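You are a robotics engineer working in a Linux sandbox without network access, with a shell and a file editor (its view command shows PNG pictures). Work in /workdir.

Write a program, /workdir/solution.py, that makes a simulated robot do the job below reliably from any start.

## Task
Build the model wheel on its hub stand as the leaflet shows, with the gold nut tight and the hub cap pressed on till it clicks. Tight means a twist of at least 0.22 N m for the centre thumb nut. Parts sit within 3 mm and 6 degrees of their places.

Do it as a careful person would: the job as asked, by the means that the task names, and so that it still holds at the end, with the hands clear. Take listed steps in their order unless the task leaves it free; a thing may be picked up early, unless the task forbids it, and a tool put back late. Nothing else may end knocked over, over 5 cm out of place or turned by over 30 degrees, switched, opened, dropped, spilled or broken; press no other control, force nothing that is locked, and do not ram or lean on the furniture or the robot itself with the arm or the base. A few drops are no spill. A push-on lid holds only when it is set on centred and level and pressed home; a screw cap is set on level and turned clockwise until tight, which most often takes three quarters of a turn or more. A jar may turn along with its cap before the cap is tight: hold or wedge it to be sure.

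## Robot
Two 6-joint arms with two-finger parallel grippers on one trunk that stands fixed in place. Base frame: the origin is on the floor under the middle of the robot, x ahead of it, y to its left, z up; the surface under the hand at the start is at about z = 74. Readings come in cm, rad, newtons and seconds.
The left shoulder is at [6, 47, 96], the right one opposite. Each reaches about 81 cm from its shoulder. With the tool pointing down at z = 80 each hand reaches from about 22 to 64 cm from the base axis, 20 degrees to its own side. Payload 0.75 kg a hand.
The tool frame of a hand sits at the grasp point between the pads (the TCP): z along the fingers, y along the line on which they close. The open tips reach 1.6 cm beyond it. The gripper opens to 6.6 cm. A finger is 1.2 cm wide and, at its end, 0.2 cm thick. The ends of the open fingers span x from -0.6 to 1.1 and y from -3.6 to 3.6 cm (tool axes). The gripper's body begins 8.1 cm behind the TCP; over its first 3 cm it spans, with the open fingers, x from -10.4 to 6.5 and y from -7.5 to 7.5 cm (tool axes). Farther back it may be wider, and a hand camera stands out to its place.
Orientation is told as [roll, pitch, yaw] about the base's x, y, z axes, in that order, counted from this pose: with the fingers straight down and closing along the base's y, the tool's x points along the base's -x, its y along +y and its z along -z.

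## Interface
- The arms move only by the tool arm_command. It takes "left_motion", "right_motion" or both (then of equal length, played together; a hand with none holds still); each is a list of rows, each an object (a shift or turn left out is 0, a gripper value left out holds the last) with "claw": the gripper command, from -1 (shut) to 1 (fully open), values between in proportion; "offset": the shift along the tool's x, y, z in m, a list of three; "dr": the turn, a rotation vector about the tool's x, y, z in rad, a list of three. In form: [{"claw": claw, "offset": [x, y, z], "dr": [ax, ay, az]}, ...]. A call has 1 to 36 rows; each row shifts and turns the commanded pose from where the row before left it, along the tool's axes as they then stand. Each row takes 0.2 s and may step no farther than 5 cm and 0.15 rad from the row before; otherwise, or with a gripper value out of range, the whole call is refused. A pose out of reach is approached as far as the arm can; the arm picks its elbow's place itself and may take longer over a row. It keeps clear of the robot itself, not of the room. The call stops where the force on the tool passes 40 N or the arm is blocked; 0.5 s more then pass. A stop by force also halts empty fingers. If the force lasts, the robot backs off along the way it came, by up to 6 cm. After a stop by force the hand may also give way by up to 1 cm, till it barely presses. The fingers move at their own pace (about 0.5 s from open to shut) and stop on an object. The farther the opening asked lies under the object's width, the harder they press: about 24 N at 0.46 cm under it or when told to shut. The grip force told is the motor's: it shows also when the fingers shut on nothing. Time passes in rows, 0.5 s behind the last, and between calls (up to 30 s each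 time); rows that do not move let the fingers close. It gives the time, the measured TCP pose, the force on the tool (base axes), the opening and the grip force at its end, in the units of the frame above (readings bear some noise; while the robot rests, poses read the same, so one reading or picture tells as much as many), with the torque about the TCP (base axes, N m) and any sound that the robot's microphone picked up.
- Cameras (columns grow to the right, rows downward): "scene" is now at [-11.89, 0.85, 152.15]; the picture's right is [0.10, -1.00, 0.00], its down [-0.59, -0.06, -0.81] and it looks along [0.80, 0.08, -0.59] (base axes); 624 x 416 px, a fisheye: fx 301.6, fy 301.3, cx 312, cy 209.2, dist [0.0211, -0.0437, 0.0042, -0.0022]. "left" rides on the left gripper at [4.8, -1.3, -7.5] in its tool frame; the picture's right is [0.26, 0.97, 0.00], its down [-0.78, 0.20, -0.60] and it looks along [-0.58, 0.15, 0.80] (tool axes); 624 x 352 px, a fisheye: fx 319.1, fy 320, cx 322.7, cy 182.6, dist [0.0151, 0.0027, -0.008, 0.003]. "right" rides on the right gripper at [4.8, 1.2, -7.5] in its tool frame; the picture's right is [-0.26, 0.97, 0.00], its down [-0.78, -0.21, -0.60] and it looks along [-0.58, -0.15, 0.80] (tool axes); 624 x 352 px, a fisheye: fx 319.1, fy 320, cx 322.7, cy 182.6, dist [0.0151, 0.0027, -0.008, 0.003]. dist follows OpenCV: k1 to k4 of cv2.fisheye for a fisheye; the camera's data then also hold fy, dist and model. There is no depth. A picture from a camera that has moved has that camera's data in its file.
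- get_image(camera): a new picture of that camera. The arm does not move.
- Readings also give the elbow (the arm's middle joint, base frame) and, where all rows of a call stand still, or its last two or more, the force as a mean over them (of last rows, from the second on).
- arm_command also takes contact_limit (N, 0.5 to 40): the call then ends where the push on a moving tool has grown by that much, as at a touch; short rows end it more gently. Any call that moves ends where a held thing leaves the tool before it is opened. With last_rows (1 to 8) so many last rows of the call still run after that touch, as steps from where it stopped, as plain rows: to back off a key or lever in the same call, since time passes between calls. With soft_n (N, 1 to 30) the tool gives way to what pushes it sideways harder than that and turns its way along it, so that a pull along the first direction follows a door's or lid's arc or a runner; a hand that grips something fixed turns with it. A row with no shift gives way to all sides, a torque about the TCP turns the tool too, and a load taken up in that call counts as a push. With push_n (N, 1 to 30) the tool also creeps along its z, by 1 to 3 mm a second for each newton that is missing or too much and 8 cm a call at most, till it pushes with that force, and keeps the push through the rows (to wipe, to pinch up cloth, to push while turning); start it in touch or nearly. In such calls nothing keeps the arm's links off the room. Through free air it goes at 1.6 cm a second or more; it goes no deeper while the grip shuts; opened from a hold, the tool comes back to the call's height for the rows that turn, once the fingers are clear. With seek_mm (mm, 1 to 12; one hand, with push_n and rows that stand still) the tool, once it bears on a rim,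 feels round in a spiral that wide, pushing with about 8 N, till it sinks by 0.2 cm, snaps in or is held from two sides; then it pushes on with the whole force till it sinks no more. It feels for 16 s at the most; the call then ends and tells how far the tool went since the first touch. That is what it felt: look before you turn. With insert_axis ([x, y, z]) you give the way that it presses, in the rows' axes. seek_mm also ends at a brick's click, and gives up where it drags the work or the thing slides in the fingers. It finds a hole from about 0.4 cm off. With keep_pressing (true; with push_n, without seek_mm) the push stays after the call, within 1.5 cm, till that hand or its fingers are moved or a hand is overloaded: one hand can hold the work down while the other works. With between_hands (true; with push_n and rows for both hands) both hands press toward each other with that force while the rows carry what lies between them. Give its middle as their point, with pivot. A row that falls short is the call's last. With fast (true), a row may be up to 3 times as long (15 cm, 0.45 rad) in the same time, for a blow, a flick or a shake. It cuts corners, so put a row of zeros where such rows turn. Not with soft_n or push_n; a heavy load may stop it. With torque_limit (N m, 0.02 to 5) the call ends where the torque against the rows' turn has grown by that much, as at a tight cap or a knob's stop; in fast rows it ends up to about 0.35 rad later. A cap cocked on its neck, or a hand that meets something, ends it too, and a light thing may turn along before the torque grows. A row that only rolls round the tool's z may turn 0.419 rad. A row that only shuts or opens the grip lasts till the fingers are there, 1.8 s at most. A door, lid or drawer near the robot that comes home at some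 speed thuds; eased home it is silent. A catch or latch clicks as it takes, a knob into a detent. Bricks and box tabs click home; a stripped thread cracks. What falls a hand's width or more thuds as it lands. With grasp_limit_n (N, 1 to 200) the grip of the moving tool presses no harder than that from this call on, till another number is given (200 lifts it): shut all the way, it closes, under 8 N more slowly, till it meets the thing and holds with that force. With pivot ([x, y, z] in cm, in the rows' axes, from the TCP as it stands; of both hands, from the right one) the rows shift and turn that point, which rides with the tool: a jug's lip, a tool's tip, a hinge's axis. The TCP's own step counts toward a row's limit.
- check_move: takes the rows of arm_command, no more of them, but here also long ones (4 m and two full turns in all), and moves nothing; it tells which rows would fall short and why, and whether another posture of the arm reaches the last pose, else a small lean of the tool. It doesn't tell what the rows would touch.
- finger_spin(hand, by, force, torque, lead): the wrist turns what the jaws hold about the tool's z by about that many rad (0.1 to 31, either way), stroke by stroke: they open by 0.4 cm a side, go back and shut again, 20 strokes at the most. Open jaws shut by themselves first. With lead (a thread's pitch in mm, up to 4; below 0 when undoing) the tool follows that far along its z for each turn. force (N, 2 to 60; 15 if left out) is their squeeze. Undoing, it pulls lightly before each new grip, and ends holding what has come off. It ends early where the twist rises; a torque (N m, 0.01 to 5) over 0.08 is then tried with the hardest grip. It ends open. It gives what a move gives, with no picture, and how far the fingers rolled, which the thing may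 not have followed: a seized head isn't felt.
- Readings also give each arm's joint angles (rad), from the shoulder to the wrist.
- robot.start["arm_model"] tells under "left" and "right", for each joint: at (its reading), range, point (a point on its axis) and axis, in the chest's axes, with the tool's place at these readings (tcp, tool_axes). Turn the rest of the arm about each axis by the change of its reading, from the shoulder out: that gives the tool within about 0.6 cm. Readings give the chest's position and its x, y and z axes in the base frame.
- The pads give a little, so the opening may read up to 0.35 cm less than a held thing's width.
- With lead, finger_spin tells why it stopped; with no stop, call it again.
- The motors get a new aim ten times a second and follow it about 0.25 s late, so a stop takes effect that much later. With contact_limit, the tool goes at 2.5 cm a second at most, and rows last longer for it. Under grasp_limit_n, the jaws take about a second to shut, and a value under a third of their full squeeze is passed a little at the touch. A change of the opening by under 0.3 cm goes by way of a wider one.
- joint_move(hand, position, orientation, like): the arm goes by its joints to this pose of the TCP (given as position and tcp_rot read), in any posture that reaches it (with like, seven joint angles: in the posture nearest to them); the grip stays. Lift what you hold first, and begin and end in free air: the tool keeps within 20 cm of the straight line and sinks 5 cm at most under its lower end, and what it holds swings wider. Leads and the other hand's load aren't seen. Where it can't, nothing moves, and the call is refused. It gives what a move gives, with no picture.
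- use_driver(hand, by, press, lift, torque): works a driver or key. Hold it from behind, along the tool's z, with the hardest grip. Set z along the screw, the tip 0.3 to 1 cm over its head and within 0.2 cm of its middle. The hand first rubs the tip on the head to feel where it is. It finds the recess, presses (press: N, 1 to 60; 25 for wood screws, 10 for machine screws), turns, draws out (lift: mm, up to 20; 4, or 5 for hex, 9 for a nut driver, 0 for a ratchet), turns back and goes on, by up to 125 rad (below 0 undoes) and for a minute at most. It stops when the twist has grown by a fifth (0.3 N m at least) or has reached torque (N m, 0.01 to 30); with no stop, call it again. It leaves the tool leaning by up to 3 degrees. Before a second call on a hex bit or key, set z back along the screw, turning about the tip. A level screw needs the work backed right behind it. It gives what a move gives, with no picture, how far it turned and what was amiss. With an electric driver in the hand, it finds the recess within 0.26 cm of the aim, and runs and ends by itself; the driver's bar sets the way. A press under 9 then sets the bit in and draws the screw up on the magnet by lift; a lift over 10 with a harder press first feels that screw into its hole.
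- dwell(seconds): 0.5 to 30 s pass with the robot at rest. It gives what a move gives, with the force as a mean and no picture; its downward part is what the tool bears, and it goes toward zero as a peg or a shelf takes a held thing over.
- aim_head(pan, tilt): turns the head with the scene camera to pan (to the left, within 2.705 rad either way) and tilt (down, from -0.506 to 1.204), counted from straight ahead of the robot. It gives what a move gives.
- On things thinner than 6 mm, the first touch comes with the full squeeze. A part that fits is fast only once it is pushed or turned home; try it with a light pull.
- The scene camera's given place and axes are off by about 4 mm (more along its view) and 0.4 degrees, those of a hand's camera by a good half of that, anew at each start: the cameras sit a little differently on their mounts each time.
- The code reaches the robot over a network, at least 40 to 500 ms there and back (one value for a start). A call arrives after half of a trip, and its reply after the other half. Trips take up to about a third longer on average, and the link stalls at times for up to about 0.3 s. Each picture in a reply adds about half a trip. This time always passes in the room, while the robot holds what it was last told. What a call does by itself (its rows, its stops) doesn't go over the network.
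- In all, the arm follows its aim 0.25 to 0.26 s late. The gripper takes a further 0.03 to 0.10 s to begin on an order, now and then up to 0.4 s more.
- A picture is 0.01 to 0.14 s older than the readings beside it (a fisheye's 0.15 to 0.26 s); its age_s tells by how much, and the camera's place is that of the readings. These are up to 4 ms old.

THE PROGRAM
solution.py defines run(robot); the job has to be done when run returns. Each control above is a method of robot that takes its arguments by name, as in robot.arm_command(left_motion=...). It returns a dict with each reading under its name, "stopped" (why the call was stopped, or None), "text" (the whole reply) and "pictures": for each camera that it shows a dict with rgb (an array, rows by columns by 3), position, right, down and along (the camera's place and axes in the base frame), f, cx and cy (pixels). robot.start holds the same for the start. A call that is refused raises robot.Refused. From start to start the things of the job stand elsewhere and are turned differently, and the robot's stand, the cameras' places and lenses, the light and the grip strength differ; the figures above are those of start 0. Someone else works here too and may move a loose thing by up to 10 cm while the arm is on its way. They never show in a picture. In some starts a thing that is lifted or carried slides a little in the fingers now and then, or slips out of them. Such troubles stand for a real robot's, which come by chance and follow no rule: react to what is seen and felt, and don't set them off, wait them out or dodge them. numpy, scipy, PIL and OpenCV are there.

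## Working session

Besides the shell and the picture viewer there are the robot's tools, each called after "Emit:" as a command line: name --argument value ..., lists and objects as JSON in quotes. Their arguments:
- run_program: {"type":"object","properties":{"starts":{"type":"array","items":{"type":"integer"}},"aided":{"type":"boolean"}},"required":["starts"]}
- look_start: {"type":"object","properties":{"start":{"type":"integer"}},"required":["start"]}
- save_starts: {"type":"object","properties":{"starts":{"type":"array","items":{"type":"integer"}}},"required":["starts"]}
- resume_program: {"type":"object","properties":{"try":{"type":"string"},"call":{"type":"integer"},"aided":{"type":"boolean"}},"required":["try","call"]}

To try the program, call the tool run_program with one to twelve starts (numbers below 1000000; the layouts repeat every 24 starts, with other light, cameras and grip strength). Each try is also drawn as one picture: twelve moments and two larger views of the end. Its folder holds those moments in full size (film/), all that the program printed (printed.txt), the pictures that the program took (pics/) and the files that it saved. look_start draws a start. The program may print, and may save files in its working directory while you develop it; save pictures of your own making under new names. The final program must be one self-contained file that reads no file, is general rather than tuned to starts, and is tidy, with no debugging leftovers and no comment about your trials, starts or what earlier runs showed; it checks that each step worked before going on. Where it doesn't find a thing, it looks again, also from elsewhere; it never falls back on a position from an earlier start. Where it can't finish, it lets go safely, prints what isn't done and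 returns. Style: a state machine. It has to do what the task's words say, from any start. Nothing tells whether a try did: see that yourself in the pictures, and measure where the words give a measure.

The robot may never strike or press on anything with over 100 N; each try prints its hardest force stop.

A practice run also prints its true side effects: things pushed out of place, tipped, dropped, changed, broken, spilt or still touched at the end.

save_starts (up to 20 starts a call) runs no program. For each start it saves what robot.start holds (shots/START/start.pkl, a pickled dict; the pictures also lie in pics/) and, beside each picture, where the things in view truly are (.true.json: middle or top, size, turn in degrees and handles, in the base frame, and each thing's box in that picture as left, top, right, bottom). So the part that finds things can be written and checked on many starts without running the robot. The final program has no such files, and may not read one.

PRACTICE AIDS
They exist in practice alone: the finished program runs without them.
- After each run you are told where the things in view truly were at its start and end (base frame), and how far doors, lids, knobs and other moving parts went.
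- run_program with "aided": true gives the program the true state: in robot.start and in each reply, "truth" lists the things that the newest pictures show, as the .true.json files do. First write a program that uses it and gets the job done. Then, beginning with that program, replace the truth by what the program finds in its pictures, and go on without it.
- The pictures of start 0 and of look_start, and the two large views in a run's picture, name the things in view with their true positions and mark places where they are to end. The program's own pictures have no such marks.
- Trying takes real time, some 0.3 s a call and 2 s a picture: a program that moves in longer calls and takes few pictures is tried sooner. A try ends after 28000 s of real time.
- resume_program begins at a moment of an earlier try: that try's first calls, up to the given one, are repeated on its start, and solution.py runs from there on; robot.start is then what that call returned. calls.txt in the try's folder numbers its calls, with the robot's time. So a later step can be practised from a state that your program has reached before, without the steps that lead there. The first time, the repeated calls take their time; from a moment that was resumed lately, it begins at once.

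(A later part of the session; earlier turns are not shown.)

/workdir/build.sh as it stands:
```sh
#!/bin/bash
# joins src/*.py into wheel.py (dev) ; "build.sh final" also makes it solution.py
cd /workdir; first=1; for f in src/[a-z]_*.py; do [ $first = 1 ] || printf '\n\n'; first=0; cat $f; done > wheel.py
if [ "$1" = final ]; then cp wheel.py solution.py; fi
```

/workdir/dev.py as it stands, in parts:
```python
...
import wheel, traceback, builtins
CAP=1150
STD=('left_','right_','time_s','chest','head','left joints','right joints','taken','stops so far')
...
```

```bash
cd /workdir && sed -i 's/^CAP=1150/CAP=1500/' dev.py && printf "import sys; sys.path.insert(0,'/workdir')\nfrom dev import run\n" > solution.py && ./build.sh && cat dry.py && cat src/a_base.py
```

```text
# dry run without pictures or physics: exercises states and planner on true layouts
from dev import *
import dev, json, glob
wheel.friction=lambda q:(np.zeros(6),np.full(6,1e-6))
class R:
    Refused=ValueError
    def __init__(s,start): s.start=start; s.T={h:pose(Rotation.from_euler('xyz',s.start[h+'_tcp_rot']).as_matrix(),s.start[h+'_position'])@FINGERS_DOWN for h in HANDS}; s.w={h:6.6 for h in HANDS}; s.t=0; s.tq=0
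    def rep(s,**k):
        r=dict(stopped=None,text='',time_s=s.t)
        for h in HANDS: r.update({h+'_position':s.T[h][:3,3],h+'_tcp_rot':Rotation.from_matrix((s.T[h]@FINGERS_DOWN)[:3,:3]).as_euler('xyz'),h+'_width':s.w[h],h+'_wrist_torque':[0,0,s.tq]})
        return r|k
    def arm_command(s,**k):
        j=Dry.me
        if k.get('torque_limit') and j.height<=0.05: s.tq=.45; return s.rep(stopped='torque')
        for h in HANDS:
            for r in k.get(h+'_motion',[]):
                assert norm(np.array(r.get('dr',[0,0,0])))<=.15 and norm(np.array(r.get('offset',[0,0,0])))<=.05
                s.T[h]=s.T[h]@twisted(np.r_[r.get('dr',[0,0,0]),100*np.array(r.get('offset',[0,0,0]))]); s.t+=.2
                if 'claw' in r: s.w[h]=3.3*(r['claw']+1) or (3.41 if j.name=='nut' else j.plan.width or .1)-.1
        s.t+=.8
        return s.rep(heard='snap' if 'push_n' in k else '')
    def dwell(s,seconds): return s.rep()
class V: 
    def __init__(s,e): s.eye=e
class Dry(Dev):
    def search(s):
        w=s.world; Dry.me=s
        if w.bodies: return s.finish
        for a in s.arms.values(): s.park(a)
        for n,(k,T,tilt) in sorted(s.TP.items(),key=lambda x:x[0]!='mat'): w.put(n,k,T,np.zeros(6),None if k=='mat' else 'mat').sure=k=='mat'
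        w.leaflet=w.pose('mat')@shift(15.5+8); return s.choose
    def look(s,*a):
        for b in s.world.bodies.values(): b.seen=.9
        return V((s.arm.tool@s.world.mount(s.arm.hand))[:3,3])
    def fit(s):
        n=super().fit(); s.arm.line(s.over_seat(s.seat.rest if s.body.kind!='cap' else 0)); return n
World.track=lambda *a:None
wheel.recognise=lambda w,v,n:Sighting(.9,w.bodies[n].kind,w.pose(n),True)
dev.Dev=Dry
dev.CAP=3000
os.makedirs('/tmp/d',exist_ok=True); os.chdir('/tmp/d')
for k in map(int,sys.argv[1:]):
    tr=merged(*[j if isinstance(j,list) else j.get('things',j) for f in sorted(glob.glob(f'/workdir/shots/{k}/pics/*.true.json')) for j in [json.load(open(f))]])
    Dry.TP=truth_poses(tr)
    for n,(kind,T,tilt) in Dry.TP.items():
        if tilt: T[2,3]=MAT_Z
    os.makedirs(f'/tmp/d/{k}',exist_ok=True); os.chdir(f'/tmp/d/{k}'); r=R(pickle.load(open(f'/workdir/shots/{k}/start.pkl','rb'))); t=time.process_time(); print(k,end=' '); run(r)
    txt=open('dev.txt').read(); print('   t %.0f cpu %.0f'%(r.t,time.process_time()-t),'set-downs',txt.count('set_down'),[l for l in txt.split('\n') if '!!' in l][:-1][:4])
    if 'Traceback' in txt: print(txt[-900:])
"""Build the model wheel on its hub stand.

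The program keeps a model of the table (parts, arms and cameras, with their uncertainty), corrects it by
matching the parts' edges in every picture, and works through the leaflet as a state machine.
Lengths are in cm, angles in rad, poses are 4 x 4 matrices and twists are (turn, shift).
"""
import copy
from collections import Counter, namedtuple
from contextlib import suppress

import cv2
import numpy as np
from scipy.ndimage import gaussian_filter1d, maximum_filter, maximum_filter1d
from scipy.spatial import ConvexHull
from scipy.spatial.transform import Rotation

PI = np.pi
UP = np.array([0.0, 0.0, 1.0])
HANDS = ("left", "right")
TABLE_Z, MAT_Z = 74.0, 75.2
MAT_HALF = np.array([15.5, 41.0])
WALL_Y = -64.0  # the wall along the table's right edge, in the mat's frame
DECK_X, DECK_Z = 16.0, 83.0  # the front and the top of the robot's own body


# ---------------------------------------------------------------------------------------------- poses

def norm(v):
    return np.linalg.norm(v, axis=-1)


def unit(v):
    return v / np.maximum(norm(v), 1e-12)[..., None]


def wrap(angle, period=2 * PI):
    return (angle + period / 2) % period - period / 2


def pose(rotation=np.eye(3), position=(0, 0, 0)):
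    T = np.eye(4)
    T[:3, :3], T[:3, 3] = rotation, position
    return T


def shift(x=0.0, y=0.0, z=0.0):
    return pose(position=(x, y, z))


def spin(axis, angle):
    """Turns about one of the coordinate axes; the angle may be an array."""
    T = np.zeros(np.shape(angle) + (4, 4)) + np.eye(4)
    i, j = (axis + 1) % 3, (axis + 2) % 3
    T[..., i, i] = T[..., j, j] = np.cos(angle)
    T[..., j, i], T[..., i, j] = np.sin(angle), -np.sin(angle)
    return T


def rx(angle):
    return spin(0, angle)


def ry(angle):
    return spin(1, angle)


def rz(angle):
    return spin(2, angle)


def inverse(T):
    return np.linalg.inv(T)


def apply(T, points):
    return np.asarray(points) @ np.swapaxes(T[..., :3, :3], -1, -2) + (T[:3, 3] if T.ndim == 2 else T[:, None, :3, 3])


def twisted(twist):
    return pose(cv2.Rodrigues(np.array(twist[:3], float))[0], twist[3:])


def twist_of(T):
    return np.r_[Rotation.from_matrix(T[:3, :3]).as_rotvec(), T[:3, 3]]


def blend(A, B, share):
    return A @ twisted(share * twist_of(inverse(A) @ B))


def adjoint(T):
    A = np.zeros((6, 6))
    A[:3, :3] = A[3:, 3:] = T[:3, :3]
    A[3:, :3] = np.cross(T[:3, 3], T[:3, :3], axisb=0, axisc=0)
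    return A


def aligning(a, b):
    """The smallest turn that takes direction a to direction b."""
    axis = np.cross(a, b)
    return twisted(np.r_[unit(axis) * np.arctan2(norm(axis), np.dot(a, b)), 0, 0, 0])


def turned_about(point, turn, T):
    return shift(*point) @ turn @ shift(*-np.asarray(point)) @ T


def angle_between(a, b):
    return np.arccos(np.clip(np.sum(unit(a) * unit(b), -1), -1, 1))


def sigmas(turn, move):
    return np.r_[np.broadcast_to(turn, 3), np.broadcast_to(move, 3)]


# ----------------------------------------------------------------------------------------- kinematics

UPPER_ARM, FOREARM, HAND_LENGTH, KINK = 30.59, 30.0, 19.97, 0.1962
SHOULDER = {"left": np.array([6.0, 47.0, 96.0]), "right": np.array([6.0, -47.0, 96.0])}
FINGERS_DOWN = ry(PI)


def chain(hand, q):
    """The frames of the six joints and, last, of the tool."""
    frames = [shift(*SHOULDER[hand]) @ rz(q[..., 0])]
    for step in (ry(q[..., 1]), shift(z=UPPER_ARM) @ ry(q[..., 2]), shift(z=FOREARM) @ rz(q[..., 3]),
                 ry(q[..., 4]), rz(q[..., 5]), shift(z=HAND_LENGTH)):
        frames.append(frames[-1] @ step)
    return frames


def forward(hand, q):
    return chain(hand, q)[-1]


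def joints_for(hand, T):
    """Joint angles for tool poses; the elbow's bend is 0 where a pose is out of reach."""
    wrist = T[..., :3, 3] - HAND_LENGTH * T[..., :3, 2] - SHOULDER[hand]
    waist = np.arctan2(wrist[..., 1], wrist[..., 0])
    bend = np.arccos(np.clip((norm(wrist) ** 2 - UPPER_ARM ** 2 - FOREARM ** 2) / (2 * UPPER_ARM * FOREARM), -1, 1))
    lift = (np.arctan2(norm(wrist[..., :2]), wrist[..., 2])
            - np.arctan2(FOREARM * np.sin(bend), UPPER_ARM + FOREARM * np.cos(bend)))
    M = ry(-lift - bend) @ rz(-waist) @ T
    return np.stack([waist, lift, bend, np.arctan2(M[..., 1, 2], M[..., 0, 2]),
                     np.arccos(np.clip(M[..., 2, 2], -1, 1)), np.arctan2(M[..., 2, 1], -M[..., 2, 0])], -1)


def strain(q):
    """How awkward postures are; infinite near the joints' ends and near singular postures."""
    room = np.stack([q[..., 2] - 0.36, 2.6 - q[..., 2], q[..., 4] - 0.3, 2.1 - q[..., 4], 4 * (1.4 - q[..., 1]),
                     2.85 - abs(q[..., 5]), 1.7 - abs(q[..., 3]), 1.5 - abs(q[..., 0])], -1)
    cost = (np.maximum(0.3 - room, 0) ** 2).sum(-1) * 12 + 0.03 * q[..., 5] ** 2 + 0.1 * q[..., 3] ** 2
    return np.where(room.min(-1) < 0, np.inf, cost)


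# --------------------------------------------------------------------------------------------- shapes

GREY, RED, BLUE, GOLD, GREEN, ANY = range(6)


def polygon(radius, corners, start=0.0):
    angles = start + np.arange(corners) * 2 * PI / corners
    return radius * np.c_[np.cos(angles), np.sin(angles)]


def rectangle(x0, x1, y0, y1):
    return np.array([[x0, y0], [x1, y0], [x1, y1], [x0, y1]], float)


def at_height(outline, z):
    return np.c_[outline, np.full(len(outline), z)]


class Shape:
    """A rigid thing: edges to look for, triangles that hide what is behind, and solids to keep clear of."""

    def __init__(self, tone, step, period=2 * PI):
        self.tone, self.step = tone, step
        self.period = period  # the turn about z after which it looks the same; 0 if it is round
        self.triangles, self.edges, self.rings, self.hulls, self.lumps = [], [], [], [], []

    def loft(self, rings, closed=False, skip=()):
        """Adds a skin over rings that run anticlockwise and go up the outside; skip lists rings with no edge."""
        V = np.array(rings, float)
        A, B = (V, np.roll(V, -1, 0)) if closed else (V[:-1], V[1:])
        A1, B1 = np.roll(A, -1, 1), np.roll(B, -1, 1)
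        N = unit(np.cross(B1 - A, B - A1))
        self.lumps.append(V.reshape(-1, 3))
        self.triangles += [np.stack(corners, 2).reshape(-1, 3, 3) for corners in ((A, A1, B1), (A, B1, B))]
        below, above = np.roll(N, 1, 0), N
        if not closed:
            ends = []
            for ring in (V[0, ::-1], V[-1]):
                middle, following = ring.mean(0), np.roll(ring, -1, 0)
                self.triangles.append(np.stack([ring, following, np.broadcast_to(middle, ring.shape)], 1))
                ends.append(np.broadcast_to(unit(np.cross(ring - middle, following - middle).sum(0)), V[:1].shape))
            below, above = np.concatenate([ends[0], N]), np.concatenate([N, ends[1]])
        keep = [i for i in range(len(V)) if i not in skip]
        self.add_edges(V[keep], np.roll(V, -1, 1)[keep], below[keep], above[keep])
        self.add_edges(A, B, np.roll(N, 1, 1), N)
        return self

    def add_edges(self, *columns):
        start, end, side_a, side_b = [np.reshape(c, (-1, 3)) for c in columns]
        counts = np.maximum(1, np.round(norm(end - start) / self.step)).astype(int)
        i = np.repeat(np.arange(len(counts)), counts)
        share = (np.arange(len(i)) - (np.cumsum(counts) - counts)[i] + 0.5) / counts[i]
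        self.edges.append(np.stack([start[i] + (end - start)[i] * share[:, None], unit(end - start)[i],
                                    side_a[i], side_b[i]], 1))

    def lathe(self, profile, corners, closed=False, skip=(), solids=None):
        radii, heights = np.array(profile, float).T
        self.rings += solids or [(radii.min() if closed else -radii.max(), radii.max(), heights.min(), heights.max())]
        circle = polygon(np.cos(PI / corners) ** -0.5, corners)
        return self.loft([at_height(circle * r, z) for r, z in profile], closed, skip)

    def block(self, *layers, frame=np.eye(4), skip=()):
        """Adds a convex block from layers of (outline, height)."""
        rings = [apply(frame, at_height(*layer)) for layer in layers]
        self.hulls.append(np.unique(ConvexHull(np.concatenate(rings)).equations.round(4), axis=0))
        return self.loft(rings, skip=skip)

    def done(self):
        self.triangles = np.concatenate(self.triangles)
        self.points, self.along, self.side_a, self.side_b = np.concatenate(self.edges).transpose(1, 0, 2)
        self.crease = np.sum(self.side_a * self.side_b, 1) < 0.7
        corners = np.unique(self.triangles.reshape(-1, 3).round(3), axis=0)
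        self.corners = corners[ConvexHull(corners).vertices]
        self.middle = (corners.min(0) + corners.max(0)) / 2
        self.radius = norm(corners - self.middle).max()
        self.probes = self.points[np.unique(np.round(self.points / max(0.5, self.radius / 7)), axis=0, return_index=True)[1]]
        return self

    def hides(self, eye, points):
        """Which of the points this shape hides from the eye (all in its own frame)."""
        distance = norm(points - eye)
        rays = (points - eye) / distance[:, None]
        hidden = np.zeros(len(points), bool)
        near = np.nonzero(norm(np.cross(rays, self.middle - eye)) < self.radius)[0]
        if len(near):
            a, b, c = (self.triangles - eye).transpose(1, 0, 2)
            normal = np.cross(b - a, c - a)
            front = np.sum(normal * a, 1) < 0
            a, b, c, normal, rays = [v.astype(np.float32) for v in (a[front], b[front], c[front], normal[front], rays[near])]
            hit = (rays @ np.cross(a, b).T < 0) & (rays @ np.cross(b, c).T < 0) & (rays @ np.cross(c, a).T < 0)
            ray, face = np.nonzero(hit)
            depth = np.sum(normal[face] * a[face], 1) / np.minimum(np.sum(normal[face] * rays[ray], 1), -1e-9)
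            hidden[near[ray[depth < distance[near[ray]] - 0.15]]] = True
        return hidden

    def distance(self, points):
        """About how far points in its own frame lie outside this shape."""
        gaps = [(points @ hull[:, :3].T + hull[:, 3]).max(-1) for hull in self.hulls]
        r, z = norm(points[..., :2]), points[..., 2]
        for r0, r1, z0, z1 in self.rings:
            across, height = np.maximum(r0 - r, r - r1), np.maximum(z0 - z, z - z1)
            gaps.append(np.hypot(np.maximum(across, 0), np.maximum(height, 0)) + np.minimum(np.maximum(across, height), 0))
        return np.min(gaps, 0)


FIFTH = 2 * PI / 5
TAB_ANGLE, TAB_RADIUS = -0.3 * PI, 5.5
AXLE_TOP = 8.4


def make_shapes():
    mat = Shape(GREEN, 0.8)
    outline = rectangle(-MAT_HALF[0], MAT_HALF[0], -MAT_HALF[1], MAT_HALF[1])
    mat.block((outline, 0), (outline, MAT_Z - TABLE_Z), skip=[0])
    mat.hulls = [planes[planes[:, 2] > -0.5] for planes in mat.hulls]

    stand = Shape(GREY, 0.2)
    stand.lathe([(7.5, 0), (7.5, 1.12)], 56).lathe([(2.23, 1.12), (2.23, 2.13)], 28, skip=[0])
    stand.lathe([(1.22, 2.13), (1.22, 3.6)], 20, skip=[1]).lathe([(0.55, 5.05), (0.55, AXLE_TOP - 0.03)], 16, skip=[0])
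    stand.block(*[(polygon(r, 5, PI), z) for r, z in ((1.2, 3.6), (1.2, 4.78), (1.0, 5.05))], skip=[0])
    tab = rectangle(TAB_RADIUS - 0.25, TAB_RADIUS + 0.25, -0.78, 0.78)
    stand.block((tab, 1.12), (tab, 2.17), frame=rz(TAB_ANGLE))

    disc = Shape(GREY, 0.25, 0)
    disc.lathe([(1.28, 0), (4.6, 0), (4.6, 0.54), (2.38, 0.54), (2.38, 1.57), (1.28, 1.57)], 40, closed=True,
               solids=[(1.28, 4.6, 0, 0.6), (1.28, 2.4, 0, 1.6)])

    caliper = Shape(RED, 0.12)
    body, jaw = rectangle(-0.15, 1.25, -1.39, 1.39), rectangle(-1.22, -0.15, -1.18, 1.18)
    caliper.block((body, 0), (body, 2.25)).block((jaw, 1.67), (jaw, 2.29))

    rim = Shape(GREY, 0.25, FIFTH)
    rim.lathe([(6.65, 0), (7.6, 0), (7.6, 0.33), (6.94, 0.33), (6.94, 3.6), (6.65, 3.6)], 56, closed=True,
              solids=[(6.65, 7.6, 0, 0.35), (6.65, 6.95, 0, 3.6)])
    rim.lathe([(2.22, 2.1), (2.22, 3.43)], 28, skip=[0], solids=[(1.0, 2.22, 2.1, 3.45)])
    spoke = rectangle(2.15, 6.65, -0.48, 0.48)
    for k in range(5):
        rim.block((spoke, 2.3), (spoke, 3.27), frame=rz(k * FIFTH), skip=[0])
    keyhole = at_height(polygon(1.22, 5, PI), 3.44)
    rim.add_edges(keyhole, np.roll(keyhole, 1, 0), [UP] * 5, [unit(UP * 0.6 - unit(p - 3.44 * UP)) for p in keyhole])

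    tyre = Shape(GREY, 0.3, 0)
    tyre.lathe([(7.15, 0), (8.7, 0), (9.2, 0.55), (9.2, 2.85), (8.7, 3.4), (7.15, 3.4)], 56, closed=True)

    spacer = Shape(GREY, 0.12, 0)
    spacer.lathe([(0.69, 0), (1.82, 0), (1.82, 0.86), (0.69, 0.86)], 24, closed=True)

    nut = Shape(GOLD, 0.12, PI / 6)
    nut.lathe([(0.59, 0), (1.73, 0), (1.73, 1.27), (0.59, 1.27)], 12, closed=True)

    insert = Shape(BLUE, 0.15)
    arc = np.linspace(-0.56, 0.56, 9)
    plate = np.r_[np.c_[6.46 * np.cos(arc) - 5.06, 6.46 * np.sin(arc)], [[-1.45, 2.09], [-1.45, -2.09]]]
    insert.block((plate, 0), (plate, 0.82))
    insert.block((rectangle(-1.11, 1.11, -0.3, 0.3), 0.82), (rectangle(-0.56, 0.97, -0.3, 0.3), 2.02))

    cap = Shape(BLUE, 0.12, 0)
    cap.lathe([(0.02, 1.1), (0.6, 1.1), (0.6, 0), (1.25, 0), (1.25, 1.18), (0.75, 1.48), (0.02, 1.57)], 24, closed=True,
              solids=[(0.6, 1.25, 0, 1.3), (-1, 1, 1.1, 1.6)])

    shapes = dict(mat=mat, stand=stand, disc=disc, caliper=caliper, rim=rim, tyre=tyre, spacer=spacer, nut=nut,
                  insert=insert, cap=cap)
    return {kind: shape.done() for kind, shape in shapes.items()}


SHAPES = make_shapes()
LEAFLET = Shape(ANY, 5.0).block((rectangle(0, 15, -24, 24), 0), (rectangle(4, 15, -24, 24), 27)).done()

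# Cuts through the finger on the +y side, from its root to its tip; y counts from the gripping face.
FINGER = np.array([at_height(np.array(outline), z) for outline, z in (
    ([(-3.3, 0.9), (1.8, 0.9), (1.8, 3.1), (-3.3, 3.1)], -8.1),
    ([(-2.7, 0.6), (2.8, 0.6), (2.8, 2.75), (-2.7, 2.75)], -6.1),
    ([(-2.4, 0.55), (3.05, 0.55), (3.05, 2.65), (-2.4, 2.65)], -5.0),
    ([(-2.0, 0.52), (1.95, 0.5), (2.03, 2.53), (-2.0, 2.53)], -4.0),
    ([(-0.07, 0.0), (0.9, 0.0), (0.9, 0.24), (-0.07, 0.24)], 1.5))])
FINGERTIP = np.array([0.42, 0.0, 1.5])
PALM = (((-2.8, 2.8), (-7.5, 7.5), (-11.5, -8.1)), ((-10.4, -5.0), (-2.3, 2.3), (-13.5, -8.1)),
        ((4.0, 5.6), (-2.4, 2.4), (-9.0, -6.9)), ((5.6, 6.6), (-2.4, 2.4), (-9.5, -8.0)),
        ((-3.0, 3.0), (-3.0, 3.0), (-23.0, -11.5)))


def finger_cuts(opening, cuts=FINGER):
    """Both fingers' cuts at this opening, each running anticlockwise."""
    near = cuts + [0, opening / 2, 0]
    return near, (near * [1, -1, 1])[:, ::-1]


def finger_ends(opening):
    """The fingers' free ends, whose outlines tell how the camera sits on the hand."""
    shape = Shape(ANY, 0.15)
    for cuts in finger_cuts(opening, np.array([0.72 * FINGER[3] + 0.28 * FINGER[4], FINGER[4]])):
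        shape.loft(cuts, skip=[0])
    shape.done().crease[:] = False
    return shape


def hand_points(opening):
    """Points on the skin of the hand, closest together at the fingertips."""
    shares = np.array([0, 0.06, 0.13, 0.22, 0.32, 0.43, 0.55, 0.7, 0.85])[:, None, None]
    cuts = np.concatenate([FINGER[:4], FINGER[4] + shares * (FINGER[3] - FINGER[4])])
    cuts = np.concatenate([cuts, (cuts + np.roll(cuts, 1, 1))[:, 1::2] / 2], 1)
    boxes = [np.stack(np.meshgrid(*[np.linspace(a, b, int((b - a) / 3) + 2) for a, b in box]), -1) for box in PALM]
    return np.concatenate([p.reshape(-1, 3) for p in (*finger_cuts(opening, cuts), *boxes)])
```

```bash
cd /workdir && cat src/g_job.py | head -330
```

```text
# ------------------------------------------------------------------------------------------------ job

STEPS = ("disc", "caliper", "rim", "tyre", "spacer", "nut") + 5 * ("insert",) + ("cap",)
NEEDED = Counter(STEPS + ("stand",))
PARKING = {hand: shift(33, SHOULDER[hand][1], 108) @ FINGERS_DOWN for hand in HANDS}
HEAD_AIMS = ((0.0, 0.9), (0.05, 1.0))
SWEEP = np.array([(x, y, 1.2) for x in (-12, 13) for y in (0, -21, 21, -42, 42)])
NUDGES = np.r_[np.zeros((2, 2)), polygon(0.13, 4)[[0, 2, 1, 3]]]
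PIVOTS = np.radians([14, -14, 26, -26, 38, -38, 52, -52])
THREAD_LEAD, NUT_OPENING = 0.2, 4.7
# In N m as read at the wrist, which leaves room for its friction over the 0.22 asked: aimed at, and taken as enough.
TIGHTENING, TIGHT = 0.305, 0.28
MOST_SETBACKS, MOST_STROKES = 9, 70
STAND_SLID = Doubt("stand", sigmas([0.001, 0.001, 0.08], [0.9, 0.9, 0.01]), content=0.55, fewest=60)


class Job:
    """The state machine: each state is a method that does one thing, checks it and returns the next state."""

    def __init__(self, robot):
        self.robot, self.world = robot, World(robot.start)
        self.arms = {hand: Arm(robot, self.world, hand) for hand in HANDS}
        self.arm = self.name = self.planner = self.stroke = None
        self.plan = NO_PLAN
        self.built, self.misleading, self.cleared = [], [], set()
        self.setbacks, self.failures = Counter(), Counter()
        self.searches = self.reviews = self.strokes = self.sighted = self.tries = 0
        self.last_place = np.zeros(3)
        self.held_width = self.twist = 0.0
        self.snug = self.shaken = self.quitting = False

    def run(self):
        state = self.search
        while state:
            state = self.advance(state)

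    def advance(self, state):
        try:
            return state()
        except (Trouble, self.robot.Refused) as trouble:
            print(f"{state.__name__}: {trouble}")
            self.setbacks[len(self.built)] += 1
            self.failures[self.name] += 1
            if self.arm:
                self.world.mishaps[self.arm.hand].append(self.arm.goal)
            excess = self.setbacks[len(self.built)] - MOST_SETBACKS
            self.quitting |= excess >= 0
            return self.recover if excess < 3 else self.finish

    # Helpers

    @property
    def body(self):
        return self.world.bodies[self.name]

    @property
    def seat(self):
        return SEATS[self.body.kind]

    def remaining(self):
        return list((Counter(STEPS) - Counter(self.world.bodies[name].kind for name in self.built)).elements())

    def loose(self):
        return [name for name, body in self.world.bodies.items() if body.kind in SEATS and name not in self.built]

    def open_turns(self):
        """The turns about the axle at which a seat is still free for the part."""
        taken = [self.misfit(name)[0] for name in self.built if self.world.bodies[name].kind == self.body.kind]
        return [turn for turn in self.seat.turns if not any(np.allclose(rz(turn) @ self.seat.place, T) for T in taken)]

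    def misfit(self, name):
        """A part's nearest seat, and the part's shift and angle from it."""
        body = self.world.bodies[name]
        seat = SEATS[body.kind]
        T = inverse(self.world.pose(seat.base)) @ self.world.pose(name)
        yaw = np.arctan2(T[1, 0] - T[0, 1], T[0, 0] + T[1, 1])
        target = rz(yaw if seat.turns is ANY_TURN else min(seat.turns, key=lambda turn: abs(wrap(turn - yaw)))) @ seat.place
        return target, T[:3, 3] - target[:3, 3], norm(twist_of(inverse(target) @ T)[:3])

    @property
    def height(self):
        """How far the part is over its seat."""
        return self.misfit(self.name)[1][2]

    def seated(self):
        """Whether the part is home; the nut has to be tight and the cap to have clicked."""
        _, offset, angle = self.misfit(self.name)
        if self.body.kind in ("nut", "cap"):
            return self.engaged() and (self.twist > TIGHT if self.body.kind == "nut" else self.world.latched)
        return norm(offset[:2]) < 0.3 and abs(offset[2]) < 0.27 and angle < 0.09

    def engaged(self):
        """Whether the part is at least on its way down to its seat."""
        _, offset, angle = self.misfit(self.name)
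        return norm(offset[:2]) < 0.7 and -0.5 < offset[2] < self.seat.entry + 0.7 and angle < 0.35

    def park(self, arm):
        if norm(twist_of(inverse(PARKING[arm.hand]) @ arm.tool)) > 4:
            arm.travel(PARKING[arm.hand], MAX_OPENING)

    def use(self, hand):
        if self.arm not in (None, self.arms[hand]):
            self.park(self.arm)
        self.arm = self.arms[hand]
        return self.arm

    def picture(self, camera):
        return self.world.view(camera, self.robot.get_image(camera=camera)["pictures"][camera])

    def look(self, sigma=None, frame=np.eye(4), pivots=()):
        """Corrects the model by the working hand's camera; the part may have shifted by sigma, if that is given."""
        view = self.picture(self.arm.hand)
        doubts = [STAND_SLID] if self.built else []
        self.world.track_doubting(view, doubts if sigma is None else doubts + [Doubt(self.name, sigma, frame, pivots)])
        return view

    def jostle(self, amount=1.0):
        """Allows for the stand's sliding under a touch."""
        self.world.loosen("stand", amount * sigmas([0.0, 0.0, 0.005], [0.03, 0.03, 0.0]))

    def go_and_face(self, point, distance, earlier=(), without=()):
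        """Brings a hand's camera to face a point: the better hand, or the same one again for another view."""
        hands = [self.arm.hand] if earlier else HANDS
        options = {hand: viewpoint(self.world, hand, point, distance, [view.eye for view in earlier], without) for hand in hands}
        hand = min(hands, key=lambda h: options[h][1] + 0.02 * norm(point - SHOULDER[h]) - 0.5 * (self.arms[h] is self.arm))
        if not np.isfinite(options[hand][1]):
            raise Trouble("no camera can be brought to the place")
        self.use(hand).travel(options[hand][0], MAX_OPENING)

    def face_part(self, earlier):
        self.go_and_face(self.world.middle(self.name), 17 + self.body.shape.radius, earlier, [self.name])

    def face_wheel(self, earlier):
        self.go_and_face(apply(self.world.pose("stand"), 5 * UP), 24, earlier, self.built + ["stand"])

    def add_missing(self, view):
        """Takes the likeliest sightings of things that the model lacks into it, as unsure things."""
        world = self.world
        for kinds in [[kind] for kind in CIRCLES] + list(SMALL.values()):
            lacking = NEEDED - Counter(body.kind for body in world.bodies.values())
            count, large = sum(lacking[kind] for kind in kinds), kinds[0] in CIRCLES
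            if not count:
                continue
            found = spot_large(world, view, kinds[0]) if large else spot_small(world, view, SHAPES[kinds[0]].tone)
            found = [s._replace(score=s.score - 0.25 * sum(kind in kinds and norm(s.pose[:3, 3] - place) < 3
                                                           for kind, place in self.misleading)) for s in found]
            for sighting in sorted(found, key=lambda s: -s.score)[:count]:
                if sighting.score > (FAIR_MATCH if large else 0.25):
                    self.sighted += 1
                    name = sighting.kind if large else f"{sighting.kind} {self.sighted}"
                    level = sigmas([0.003, 0.003, 0.05], [0.3, 0.3, 0.02])
                    world.put(name, sighting.kind, sighting.pose, level if name == "stand" else sigmas(0.03 if large else 0.15, 0.35), "mat")

    def forget_part(self):
        self.last_place = self.world.middle(self.name)
        del self.world.bodies[self.name]

    def holding(self):
        return self.arm.opening > self.held_width - min(0.6 * self.held_width, 1.2)

    def check_load(self):
        """Makes sure that the part is still in the fingers, and sees how it sits there now."""
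        if not self.holding():
            raise Trouble(f"the {self.body.kind} has left the fingers")
        pad = inverse(self.body.local) @ shift(*PAD)
        self.world.loosen(self.name, sigmas([0.004, 0.012, 0.006], [0.025, 0.01, 0.025]), pad)
        self.look(sigmas([0.04, 0.2, 0.06], [0.35, 0.04, 0.35]), pad, PIVOTS)

    def carrying_to(self, T):
        return T @ inverse(self.body.local)

    def over_seat(self, height, nudge=(0, 0)):
        return self.carrying_to(self.world.pose(self.seat.base) @ shift(*nudge, height) @ self.plan.target)

    def target_reachable(self):
        tool = self.over_seat(self.seat.rest) if self.plan.final else self.carrying_to(self.plan.target)
        return np.isfinite(reaching(self.world, self.arm.hand, tool[None])[1]
                           + crowding(self.world, tool[None], self.arm.opening, [self.name], 0.25))[0]

    def offset(self):
        return apply(inverse(self.world.pose(self.seat.base)), self.world.pose(self.name)[:3, 3]) - self.plan.target[:3, 3]

    def lifted(self):
        """The tool's pose straight above, where what it holds is off the ground or off the stand."""
        near = norm((self.world.pose(self.name) - self.world.pose("stand"))[:2, 3]) < 7.5
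        rise = clear_height(self.body.kind) - self.height if near else 0
        return shift(z=max(rise, 2.0)) @ self.arm.tool

    def let_go(self, parent):
        self.world.attach(self.name, parent)
        self.arm.grip(self.plan.width + 0.7)
        self.arm.line(self.arm.tool @ shift(z=-HOVER))

    def lowered(self):
        return self.offset()[2] < self.seat.rest + (0.45 if self.seat.rest else 0.27)

    def at_nut(self, turn, rise=0.0):
        """The tool's pose on the nut at a turn about the axle."""
        return self.world.pose("stand") @ self.seat.place @ shift(z=max(self.height, 0) + rise) @ rz(turn) @ self.stroke.grasp

    def first_flats(self):
        """The turn nearest to the stroke's beginning at which the fingers face two flats of the nut."""
        T = self.body.local
        return self.stroke.first - (self.stroke.first - np.arctan2(T[1, 0], T[0, 0]) - PI / 12) % (PI / 6)

    def hand_turn(self):
        """The turn about the axle at which the hand stands in its stroke."""
        T, middle = inverse(self.world.pose("stand")) @ self.arm.tool @ inverse(self.stroke.grasp), (self.stroke.first + self.stroke.last) / 2
        return middle + wrap(np.arctan2(T[1, 0], T[0, 0]) - middle)

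    def about_axle(self, angle, rise=0.0):
        stand = self.world.pose("stand")
        return stand @ shift(z=rise) @ rz(angle) @ inverse(stand)

    def swing(self, tools, **options):
        arm = self.arm
        arm.follow(arm.paced(np.array([arm.joints] + [self.world.readings_for(arm.hand, T) for T in tools]), 20), **options)

    def leave_nut(self, start):
        """Opens the fingers on the nut, and notes how far it has gone since the hand stood at the turn start."""
        turn = self.hand_turn()
        height = max(self.height - THREAD_LEAD * (start - turn) / (2 * PI), 0)
        self.world.put(self.name, "nut", self.world.pose("stand") @ self.seat.place @ shift(z=height) @ rz(turn + PI / 12),
                       sigmas([0.004, 0.004, 0.04], [0.02, 0.02, 0.08]), "stand").sure = True
        self.jostle()
        self.arm.relax()
        self.arm.grip(NUT_OPENING)

    # States

    def search(self):
        """Looks for what is missing: over the whole table with the head, then part by part with the hands."""
        world = self.world
        round_, turn = divmod(self.searches, len(HEAD_AIMS) + len(SWEEP))
        self.searches += 1
        if round_ > 1:
            print(f"the {self.remaining()[0] if 'stand' in world.bodies else 'stand'} wasn't found")
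            return self.finish
        if turn < len(HEAD_AIMS) or "mat" not in world.bodies:
            for arm in sorted(self.arms.values(), key=lambda arm: arm is not self.arm):
                self.park(arm)
            pan, tilt = HEAD_AIMS[turn % len(HEAD_AIMS)]
            self.robot.aim_head(pan=pan + (0.4 * np.sin(turn) if turn >= len(HEAD_AIMS) else 0), tilt=tilt)
            view = self.picture("scene")
            if "mat" not in world.bodies:
                T = find_mat(view)
                if T is None:
                    return self.search
                world.put("mat", "mat", T, sigmas([0.001, 0.001, 0.03], [1, 1, 0.02])).sure = True
            world.track(view)
            world.balance(view)
            if world.leaflet is None:
                world.leaflet = find_leaflet(world, view)
        else:
            points = apply(world.pose("mat"), SWEEP)
            self.go_and_face(points[np.argsort(norm(points - self.last_place))[turn - len(HEAD_AIMS)]], 28)
            view = self.look()
        self.add_missing(view)
        return self.choose

    def choose(self):
        """Decides which part to deal with next."""
        bodies = self.world.bodies
        if self.quitting:
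            return self.finish
        if "stand" not in bodies:
            return self.search
        if not bodies["stand"].sure:
            self.name = "stand"
            return self.inspect
        if self.shaken:
            return self.survey
        if not self.remaining():
            return self.review if self.reviews < 2 else self.finish
        kind = self.remaining()[0]
        if kind == "rim" and len(self.loose()) < len(self.remaining()) and self.searches < len(HEAD_AIMS) + len(SWEEP):
            return self.search
        for self.name in self.loose() if kind in ("rim", "tyre") else ():
            near = norm((self.world.pose(self.name) - self.world.pose("stand"))[:2, 3]) < 21
            if near and self.body.kind not in CIRCLES and (self.name, kind) not in self.cleared:
                return self.make_way if self.body.sure else self.inspect
        names = [name for name in self.loose() if bodies[name].kind == kind]
        names = names or [name for name in self.loose() if not bodies[name].sure and {kind, bodies[name].kind} == set(SMALL[BLUE])]
        if not names:
            return self.search
        self.name = min(names, key=lambda name: (bodies[name].parent == "mat", self.failures[name] // 2, not bodies[name].sure))
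        return self.prepare if self.body.sure else self.inspect

    def survey(self):
        """Looks at the whole wheel, which tightening or a caught part may have turned."""
        world, self.shaken = self.world, False
        world.loosen("stand", sigmas([0.0, 0.0, 0.04], [0.15, 0.15, 0.0]))
        if "rim" in self.built:
            world.loosen("rim", sigmas([0.0, 0.0, 0.025], 0.0))
        self.face_wheel([])
        self.look()
        return self.choose

    def inspect(self):
        """Looks closely at a thing, from several sides if need be, until it is clear how it lies."""
        world, views, sightings = self.world, [], []
        for enough in (GOOD_MATCH, GOOD_MATCH, FAIR_MATCH):
            self.face_part(views)
            views.append(self.look(sigmas(0.08, 0.5) if views else None))
            sightings.append(recognise(world, views[-2:], self.name))
            sighting = max(sightings[1:] or sightings, key=lambda s: s.score)
            if sighting.score > enough and (len(views) > 1 or plain(world, sighting) and sighting.kind not in ("stand", "cap")):
                turn = 0.012 if sighting.kind == "stand" else 0.04
                sigma = sigmas([0.003, 0.003, turn], [0.25, 0.25, 0.02]) if sighting.flat else sigmas(0.04, 0.2)
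                world.put(self.name, sighting.kind, sighting.pose, sigma, self.body.parent).sure = True
                world.track(views[-1], self.name)
                return self.choose
            if len(views) > 1 and max(s.score for s in sightings) < 0.25:
                break
        self.misleading.append((self.body.kind, world.pose(self.name)[:3, 3]))
        kind = self.body.kind
        self.forget_part()
        print(f"inspect: no {kind} at the place where it was believed to be")
        return self.search

    def make_way(self):
        """Moves a part aside if the finished wheel would shut it in."""
        later = self.world.copy()
        for kind in set(self.remaining()) & {"rim", "tyre"}:
            later.put(kind, kind, later.pose("stand") @ SEATS[kind].place, np.zeros(6)).sure = True
        self.cleared.add((self.name, self.remaining()[0]))
        self.planner = Planner(later, self.name, self.seat.turns)
        if self.planner.best().cost < 5:
            return self.choose
        self.planner.world = self.world
```

```bash
cd /workdir && cat src/g_job.py | tail -n +331
```

```text
        self.plan = self.planner.aside()
        return self.pick if np.isfinite(self.plan.cost) else self.choose

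    def prepare(self):
        """Plans the way of the part to its seat."""
        world, kind = self.world, self.body.kind
        if self.seated():
            return self.accept
        if self.engaged() and self.height < self.seat.entry - 0.4 and kind in ("tyre", "nut", "cap"):
            return self.screw if kind == "nut" else self.tamp
        for leeway in (0.0, 0.15):
            self.planner = Planner(world, self.name, self.open_turns(), leeway)
            self.plan = self.planner.best()
            if np.isfinite(self.plan.cost):
                return self.pick
            for name in self.loose():
                if not world.bodies[name].sure and norm(world.middle(name) - world.middle(self.name)) < 7 + world.bodies[name].shape.radius:
                    self.name = name
                    return self.inspect
        self.body.sure = False
        raise Trouble(f"no way to take the {kind}")

    def pick(self):
        """Looks once more from just above the part, takes it and checks the grip."""
        world, plan = self.world, self.plan
        arm = self.use(plan.hand)

        def tool(back=0.0):
            return skewed(world.pose(self.name) @ plan.grasp, plan.skew) @ shift(z=-back)

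        roomy = gaps(world, tool(HOVER)[None], OPEN_HAND).min() > 0.6
        arm.travel(tool(HOVER), MAX_OPENING if roomy else plan.opening)
        self.look(sigmas(0.08, 0.5))
        if self.body.seen < FAIR_MATCH or np.isinf(crowding(world, tool()[None], plan.opening, (), self.planner.leeway + 0.2)):
            self.body.sure = False
            raise Trouble(f"the {self.body.kind} doesn't lie as it did")
        arm.line(tool(1.5), opening=plan.opening)
        for back in (0.6, 0.0, 0.0):
            arm.line(tool(back), 3)
            miss = apply(inverse(tool()) @ arm.tool, PAD) - PAD
            if norm(miss) < 0.17 or miss[2] < -back - 0.6:
                break
        if miss[2] < -0.45 or norm(miss) > 0.7:
            self.body.sure = False
            raise Trouble(f"the fingers met something over the {self.body.kind}")
        arm.grip(0)
        self.held_width = arm.opening
        if abs(arm.opening - plan.width + 0.1) > 0.36:
            self.body.sure = False
            raise Trouble(f"the grip on the {self.body.kind} is {arm.opening:.1f} cm wide")
        pinch = inverse(arm.tool) @ tool()
        middle = apply(pinch, PAD)
        centred = shift(y=-middle[1]) @ turned_about(middle, aligning(pinch[:3, 1], [0, 1, 0]), pinch)
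        world.put(self.name, self.body.kind, arm.tool @ centred @ inverse(plan.grasp), np.zeros(6), plan.hand).sure = True
        world.loosen(self.name, sigmas([0.02, 0.03, 0.03], [0.08, 0.05, 0.08]) * (1 + 3 * abs(plan.skew)), plan.grasp @ shift(*PAD))
        self.tries = 0
        if plan.final and self.engaged():
            self.plan = plan._replace(target=self.misfit(self.name)[0])
            return self.fit
        return self.carry

    def carry(self):
        """Takes the part to just over its target, and changes the target if the part has slid too far for it."""
        leave = self.lifted()
        self.world.latched &= self.body.kind != "cap"
        for _ in range(3):
            plan = self.plan if self.target_reachable() else self.planner.as_held(self.plan, self.plan.final)
            if not np.isfinite(plan.cost):
                break
            self.plan = plan
            above = self.over_seat(clear_height(self.body.kind)) if plan.final else self.carrying_to(shift(z=1.5) @ plan.target)
            self.arm.travel(above, leave=leave)
            self.check_load()
            if self.target_reachable():
                return self.fit if plan.final else self.set_down
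            leave = None
        raise Trouble(f"the {self.body.kind} sits badly in the fingers")

    def set_down(self):
        arm = self.arm
        arm.line(self.carrying_to(shift(z=0.5) @ self.plan.target))
        arm.line(self.carrying_to(shift(z=-0.15) @ self.plan.target), 3, touching=True)
        arm.relax()
        self.let_go("mat")
        shape = self.body.shape
        upright = shift(*self.world.middle(self.name)[:2], MAT_Z) @ aligning(self.plan.target[:3, 2], UP) @ pose(self.plan.target[:3, :3])
        self.world.put(self.name, self.body.kind, upright @ shift(*-shape.middle[:2]), sigmas(0.03 if shape.radius > 4 else 0.15, 0.35), "mat")
        return self.choose

    def fit(self):
        """Lowers the part onto its seat. Where it catches, it feels for the way in or is tried a little to one side."""
        arm, seat, kind = self.arm, self.seat, self.body.kind
        if not self.lowered():
            if self.tries == len(NUDGES):
                self.shaken = True
                raise Trouble(f"the {kind} doesn't go home")
            nudge, bottom = NUDGES[self.tries], seat.rest - (0.0 if kind == "tyre" else 0.4)
            self.tries += 1
            if self.offset()[2] < seat.entry + 0.6:
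                arm.line(shift(z=seat.entry + 1.0 - self.offset()[2]) @ arm.tool)
            arm.line(self.over_seat(seat.entry + 0.7, nudge), 4)
            self.check_load()
            for height in seat.entry + np.array([0.45, 0.35, 0.25]):
                arm.line(self.over_seat(height, nudge), 3)
                if norm(self.offset()[:2] - nudge) < 0.05:
                    break
            while height > bottom and self.offset()[2] < height + 0.45:
                height = max(height - 0.9, bottom)
                arm.line(self.over_seat(height, nudge), 2.5, touching=True)
            if self.tries > seat.patience and not self.lowered():
                arm.push(8, 3, seek_mm=3)
            self.jostle()
            self.check_load()
        if self.lowered():
            return self.press if kind == "cap" else self.release
        return self.fit if self.target_reachable() else self.carry

    def screw(self):
        """Brings the hand that can best turn the nut over it; a snug nut needs only a short stroke."""
        self.stroke = best_stroke(self.world, 1.3 if self.snug else 4.5)
        if np.isinf(self.stroke.cost):
            raise Trouble("no way to turn the nut")
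        self.use(self.stroke.hand).travel(self.at_nut(self.first_flats()) @ shift(z=-2.0), NUT_OPENING)
        return self.take_nut

    def take_nut(self):
        """Takes the nut by two flats at the beginning of a stroke."""
        arm = self.arm
        self.strokes += 1
        self.look(sigmas([0.02, 0.02, 0.15], [0.03, 0.03, 0.3]))
        if self.strokes > MOST_STROKES or not self.engaged() or self.body.seen < 0.25 and self.body.shown > 30:
            self.body.sure = False
            raise Trouble("the nut doesn't go down its thread")
        goal = self.at_nut(self.first_flats())
        for _ in range(4):
            if norm(apply(goal, PAD) - apply(arm.tool, PAD)) > 0.15 or angle_between(goal[:3, 1], arm.tool[:3, 1]) > 0.05:
                arm.line(goal, 4)
        arm.grip(0)
        self.held_width = arm.opening
        if abs(arm.opening - 3.35) > 0.3:
            raise Trouble(f"the grip on the nut is {arm.opening:.1f} cm wide")
        return self.tighten if self.snug else self.turn_nut

    def turn_nut(self):
        """Turns the nut by one stroke, or until it resists, and takes the open hand back."""
        arm, start = self.arm, self.hand_turn()
        try:
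            self.swing([self.about_axle(angle, THREAD_LEAD * angle / (2 * PI) - 0.15) @ arm.tool
                        for angle in np.linspace(0, self.stroke.last - start, 30)], touching=True, torque_limit=0.15)
        except Stopped:
            if not any(word in str(arm.reply["stopped"]) for word in ("torque", "held thing")):
                raise
            self.snug = self.height < 0.55
        self.leave_nut(start)
        if self.snug:
            arm.line(arm.tool @ shift(z=-2.0))
            return self.screw
        turns = np.linspace(self.hand_turn(), self.first_flats(), 30)
        self.swing([self.at_nut(turn, 0.35 * ease(k / 5)) for k, turn in enumerate(turns)])
        return self.take_nut

    def tighten(self):
        """Builds up the twist in small steps, reading it at rest, until it is enough or the fingers slide round."""
        arm, start, twist = self.arm, self.hand_turn(), 0.0
        for _ in range(12):
            arm.strain_toward(self.about_axle(-min(0.035 + 0.6 * (TIGHTENING - twist), 0.1)) @ arm.tool)
            twist = max(twist, arm.resistance())
            if twist > TIGHTENING or arm.opening > self.held_width + 0.05 or self.hand_turn() < self.stroke.last:
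                break
        self.leave_nut(start)
        self.snug, self.shaken = twist > 0.12, True
        arm.line(arm.tool @ shift(z=-HOVER))
        self.look(sigmas([0.02, 0.02, 0.15], [0.03, 0.03, 0.3]))
        if twist < TIGHT:
            return self.screw
        if self.height > 0.45:
            self.snug = False
            raise Trouble("the nut binds before it is down")
        self.twist = twist
        return self.accept

    def press(self):
        """Presses the held cap on, ever harder, until it clicks."""
        for force in (9, 13, 19, 26):
            if not self.world.latched:
                self.arm.push(force, 8)
                self.jostle(force / 5)
        return self.release

    def tamp(self):
        """Presses a part that stands proud home with the shut fingertips, at its highest place."""
        world, kind = self.world, self.body.kind
        rim = apply(world.pose(self.name), at_height(polygon(8.1, 24), 3.4) if kind == "tyre" else [[0, 0, 1.57]])
        spot = rim[rim[:, 2].argmax()]
        turns = (rz(ANY_TURN)[:, None] @ ry(np.radians(np.arange(-45, 46, 7.5)))).reshape(-1, 4, 4)
        tools = shift(*spot) @ turns @ FINGERS_DOWN @ shift(*-FINGERTIP)
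        costs = {hand: judged(effort(world, hand, tools) + 4 * (1 + tools[:, 2, 2]), 40,
                              lambda i, _: crowding(world, shift(z=0.4) @ tools[i], 0, [self.name])) for hand in HANDS}
        hand = min(HANDS, key=lambda h: costs[h].min())
        if np.isinf(costs[hand].min()):
            raise Trouble(f"no way to press on the {kind}")
        arm, grip = self.use(hand), inverse(world.pose(self.name)) @ tools[costs[hand].argmin()]
        arm.travel(world.pose(self.name) @ grip @ shift(z=-HOVER), MAX_OPENING)
        self.look()
        arm.line(shift(z=1.0) @ world.pose(self.name) @ grip, opening=0)
        arm.line(world.pose(self.name) @ grip, 3, touching=True)
        for force in (12,) if kind == "tyre" else (12, 19, 28):
            if kind == "tyre" or not world.latched:
                arm.push(force, 12)
                self.jostle(force / 5)
        arm.line(shift(z=2.5) @ arm.tool)
        self.plan = NO_PLAN._replace(target=self.misfit(self.name)[0])
        return self.verify

    def release(self):
        self.arm.relax()
        self.plan = self.plan._replace(target=self.misfit(self.name)[0])
        self.let_go(self.seat.base)
        self.jostle()
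        return self.screw if self.body.kind == "nut" else self.verify

    def verify(self):
        """Sees whether the part sits on its seat now, from up to three sides."""
        world, kind, views = self.world, self.body.kind, []
        play = 0.13 if kind in ("tyre", "insert", "caliper") else 0.05
        for _ in range(3):
            world.put(self.name, kind, world.pose(self.seat.base) @ self.plan.target,
                      sigmas([0.008, 0.008, 0.03], [play, play, 0.05]), self.seat.base).sure = True
            self.face_part(views)
            views.append(self.look(sigmas([0.8 / (self.body.shape.radius + 4)] * 3, [0.25, 0.25, 0.7])))
            if self.seated() and (self.body.seen > FAIR_MATCH or kind == "cap"):
                return self.accept
        self.body.sure = self.body.seen > FAIR_MATCH
        raise Trouble(f"the {kind} isn't home")

    def accept(self):
        self.world.attach(self.name, self.seat.base)
        self.built.append(self.name)
        self.searches = 0
        return self.choose

    def review(self):
        """Looks the finished wheel over from two sides, and takes up again what is no longer in its place."""
        world, views = self.world, []
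        self.reviews += 1
        doubtful = {name for name in self.built if world.bodies[name].kind in ("tyre", "insert", "cap")}
        while doubtful and len(views) < 2:
            self.face_wheel(views)
            views.append(self.look())
            doubtful = {name for name in doubtful if world.bodies[name].seen < 0.35}
        for name in doubtful:
            self.built.remove(name)
            world.bodies[name].sure = False
        return self.choose if doubtful else self.finish

    def recover(self):
        """Gets the hand clear after a setback; a part that it still holds is put down to be taken afresh."""
        world, arm = self.world, self.arm
        if arm is None:
            return self.choose if "mat" in world.bodies else self.search
        if arm.load:
            arm.grip(0)
            if not self.holding():
                self.forget_part()
                self.searches = 0
            elif self.body.kind in ("nut", "cap") and self.engaged() and self.height < self.seat.rest + 0.45:
                return self.release
            else:
                plan = self.planner.as_held(self.plan, False)
                if not np.isfinite(plan.cost):
                    raise Trouble(f"no place to put the {self.body.kind} down")
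                self.plan = plan
                return self.carry
        if gaps(world, arm.tool[None], hand_points(arm.opening)).min() < 1.5:
            if arm.reply[arm.hand + "_finger_force"] > 5:
                arm.grip(arm.opening + 0.8)
            arm.line(shift(z=1.5) @ arm.tool @ shift(z=-2.5))
        return self.choose

    def finish(self):
        """Lets go of anything still held as low as it can, takes the hands away and reports."""
        for arm in sorted(self.arms.values(), key=lambda arm: arm is not self.arm):
            if arm.load:
                with suppress(Trouble, self.robot.Refused):
                    arm.push(3, 36)
                    self.let_go("mat")
            with suppress(Trouble, self.robot.Refused):
                self.park(arm)
        if self.remaining():
            print("Not done:", ", ".join(self.remaining()))
        else:
            print(f"The wheel is built; the nut was tightened with {self.twist:.2f} N m and the cap clicked.")


def run(robot):
    Job(robot).run()
```

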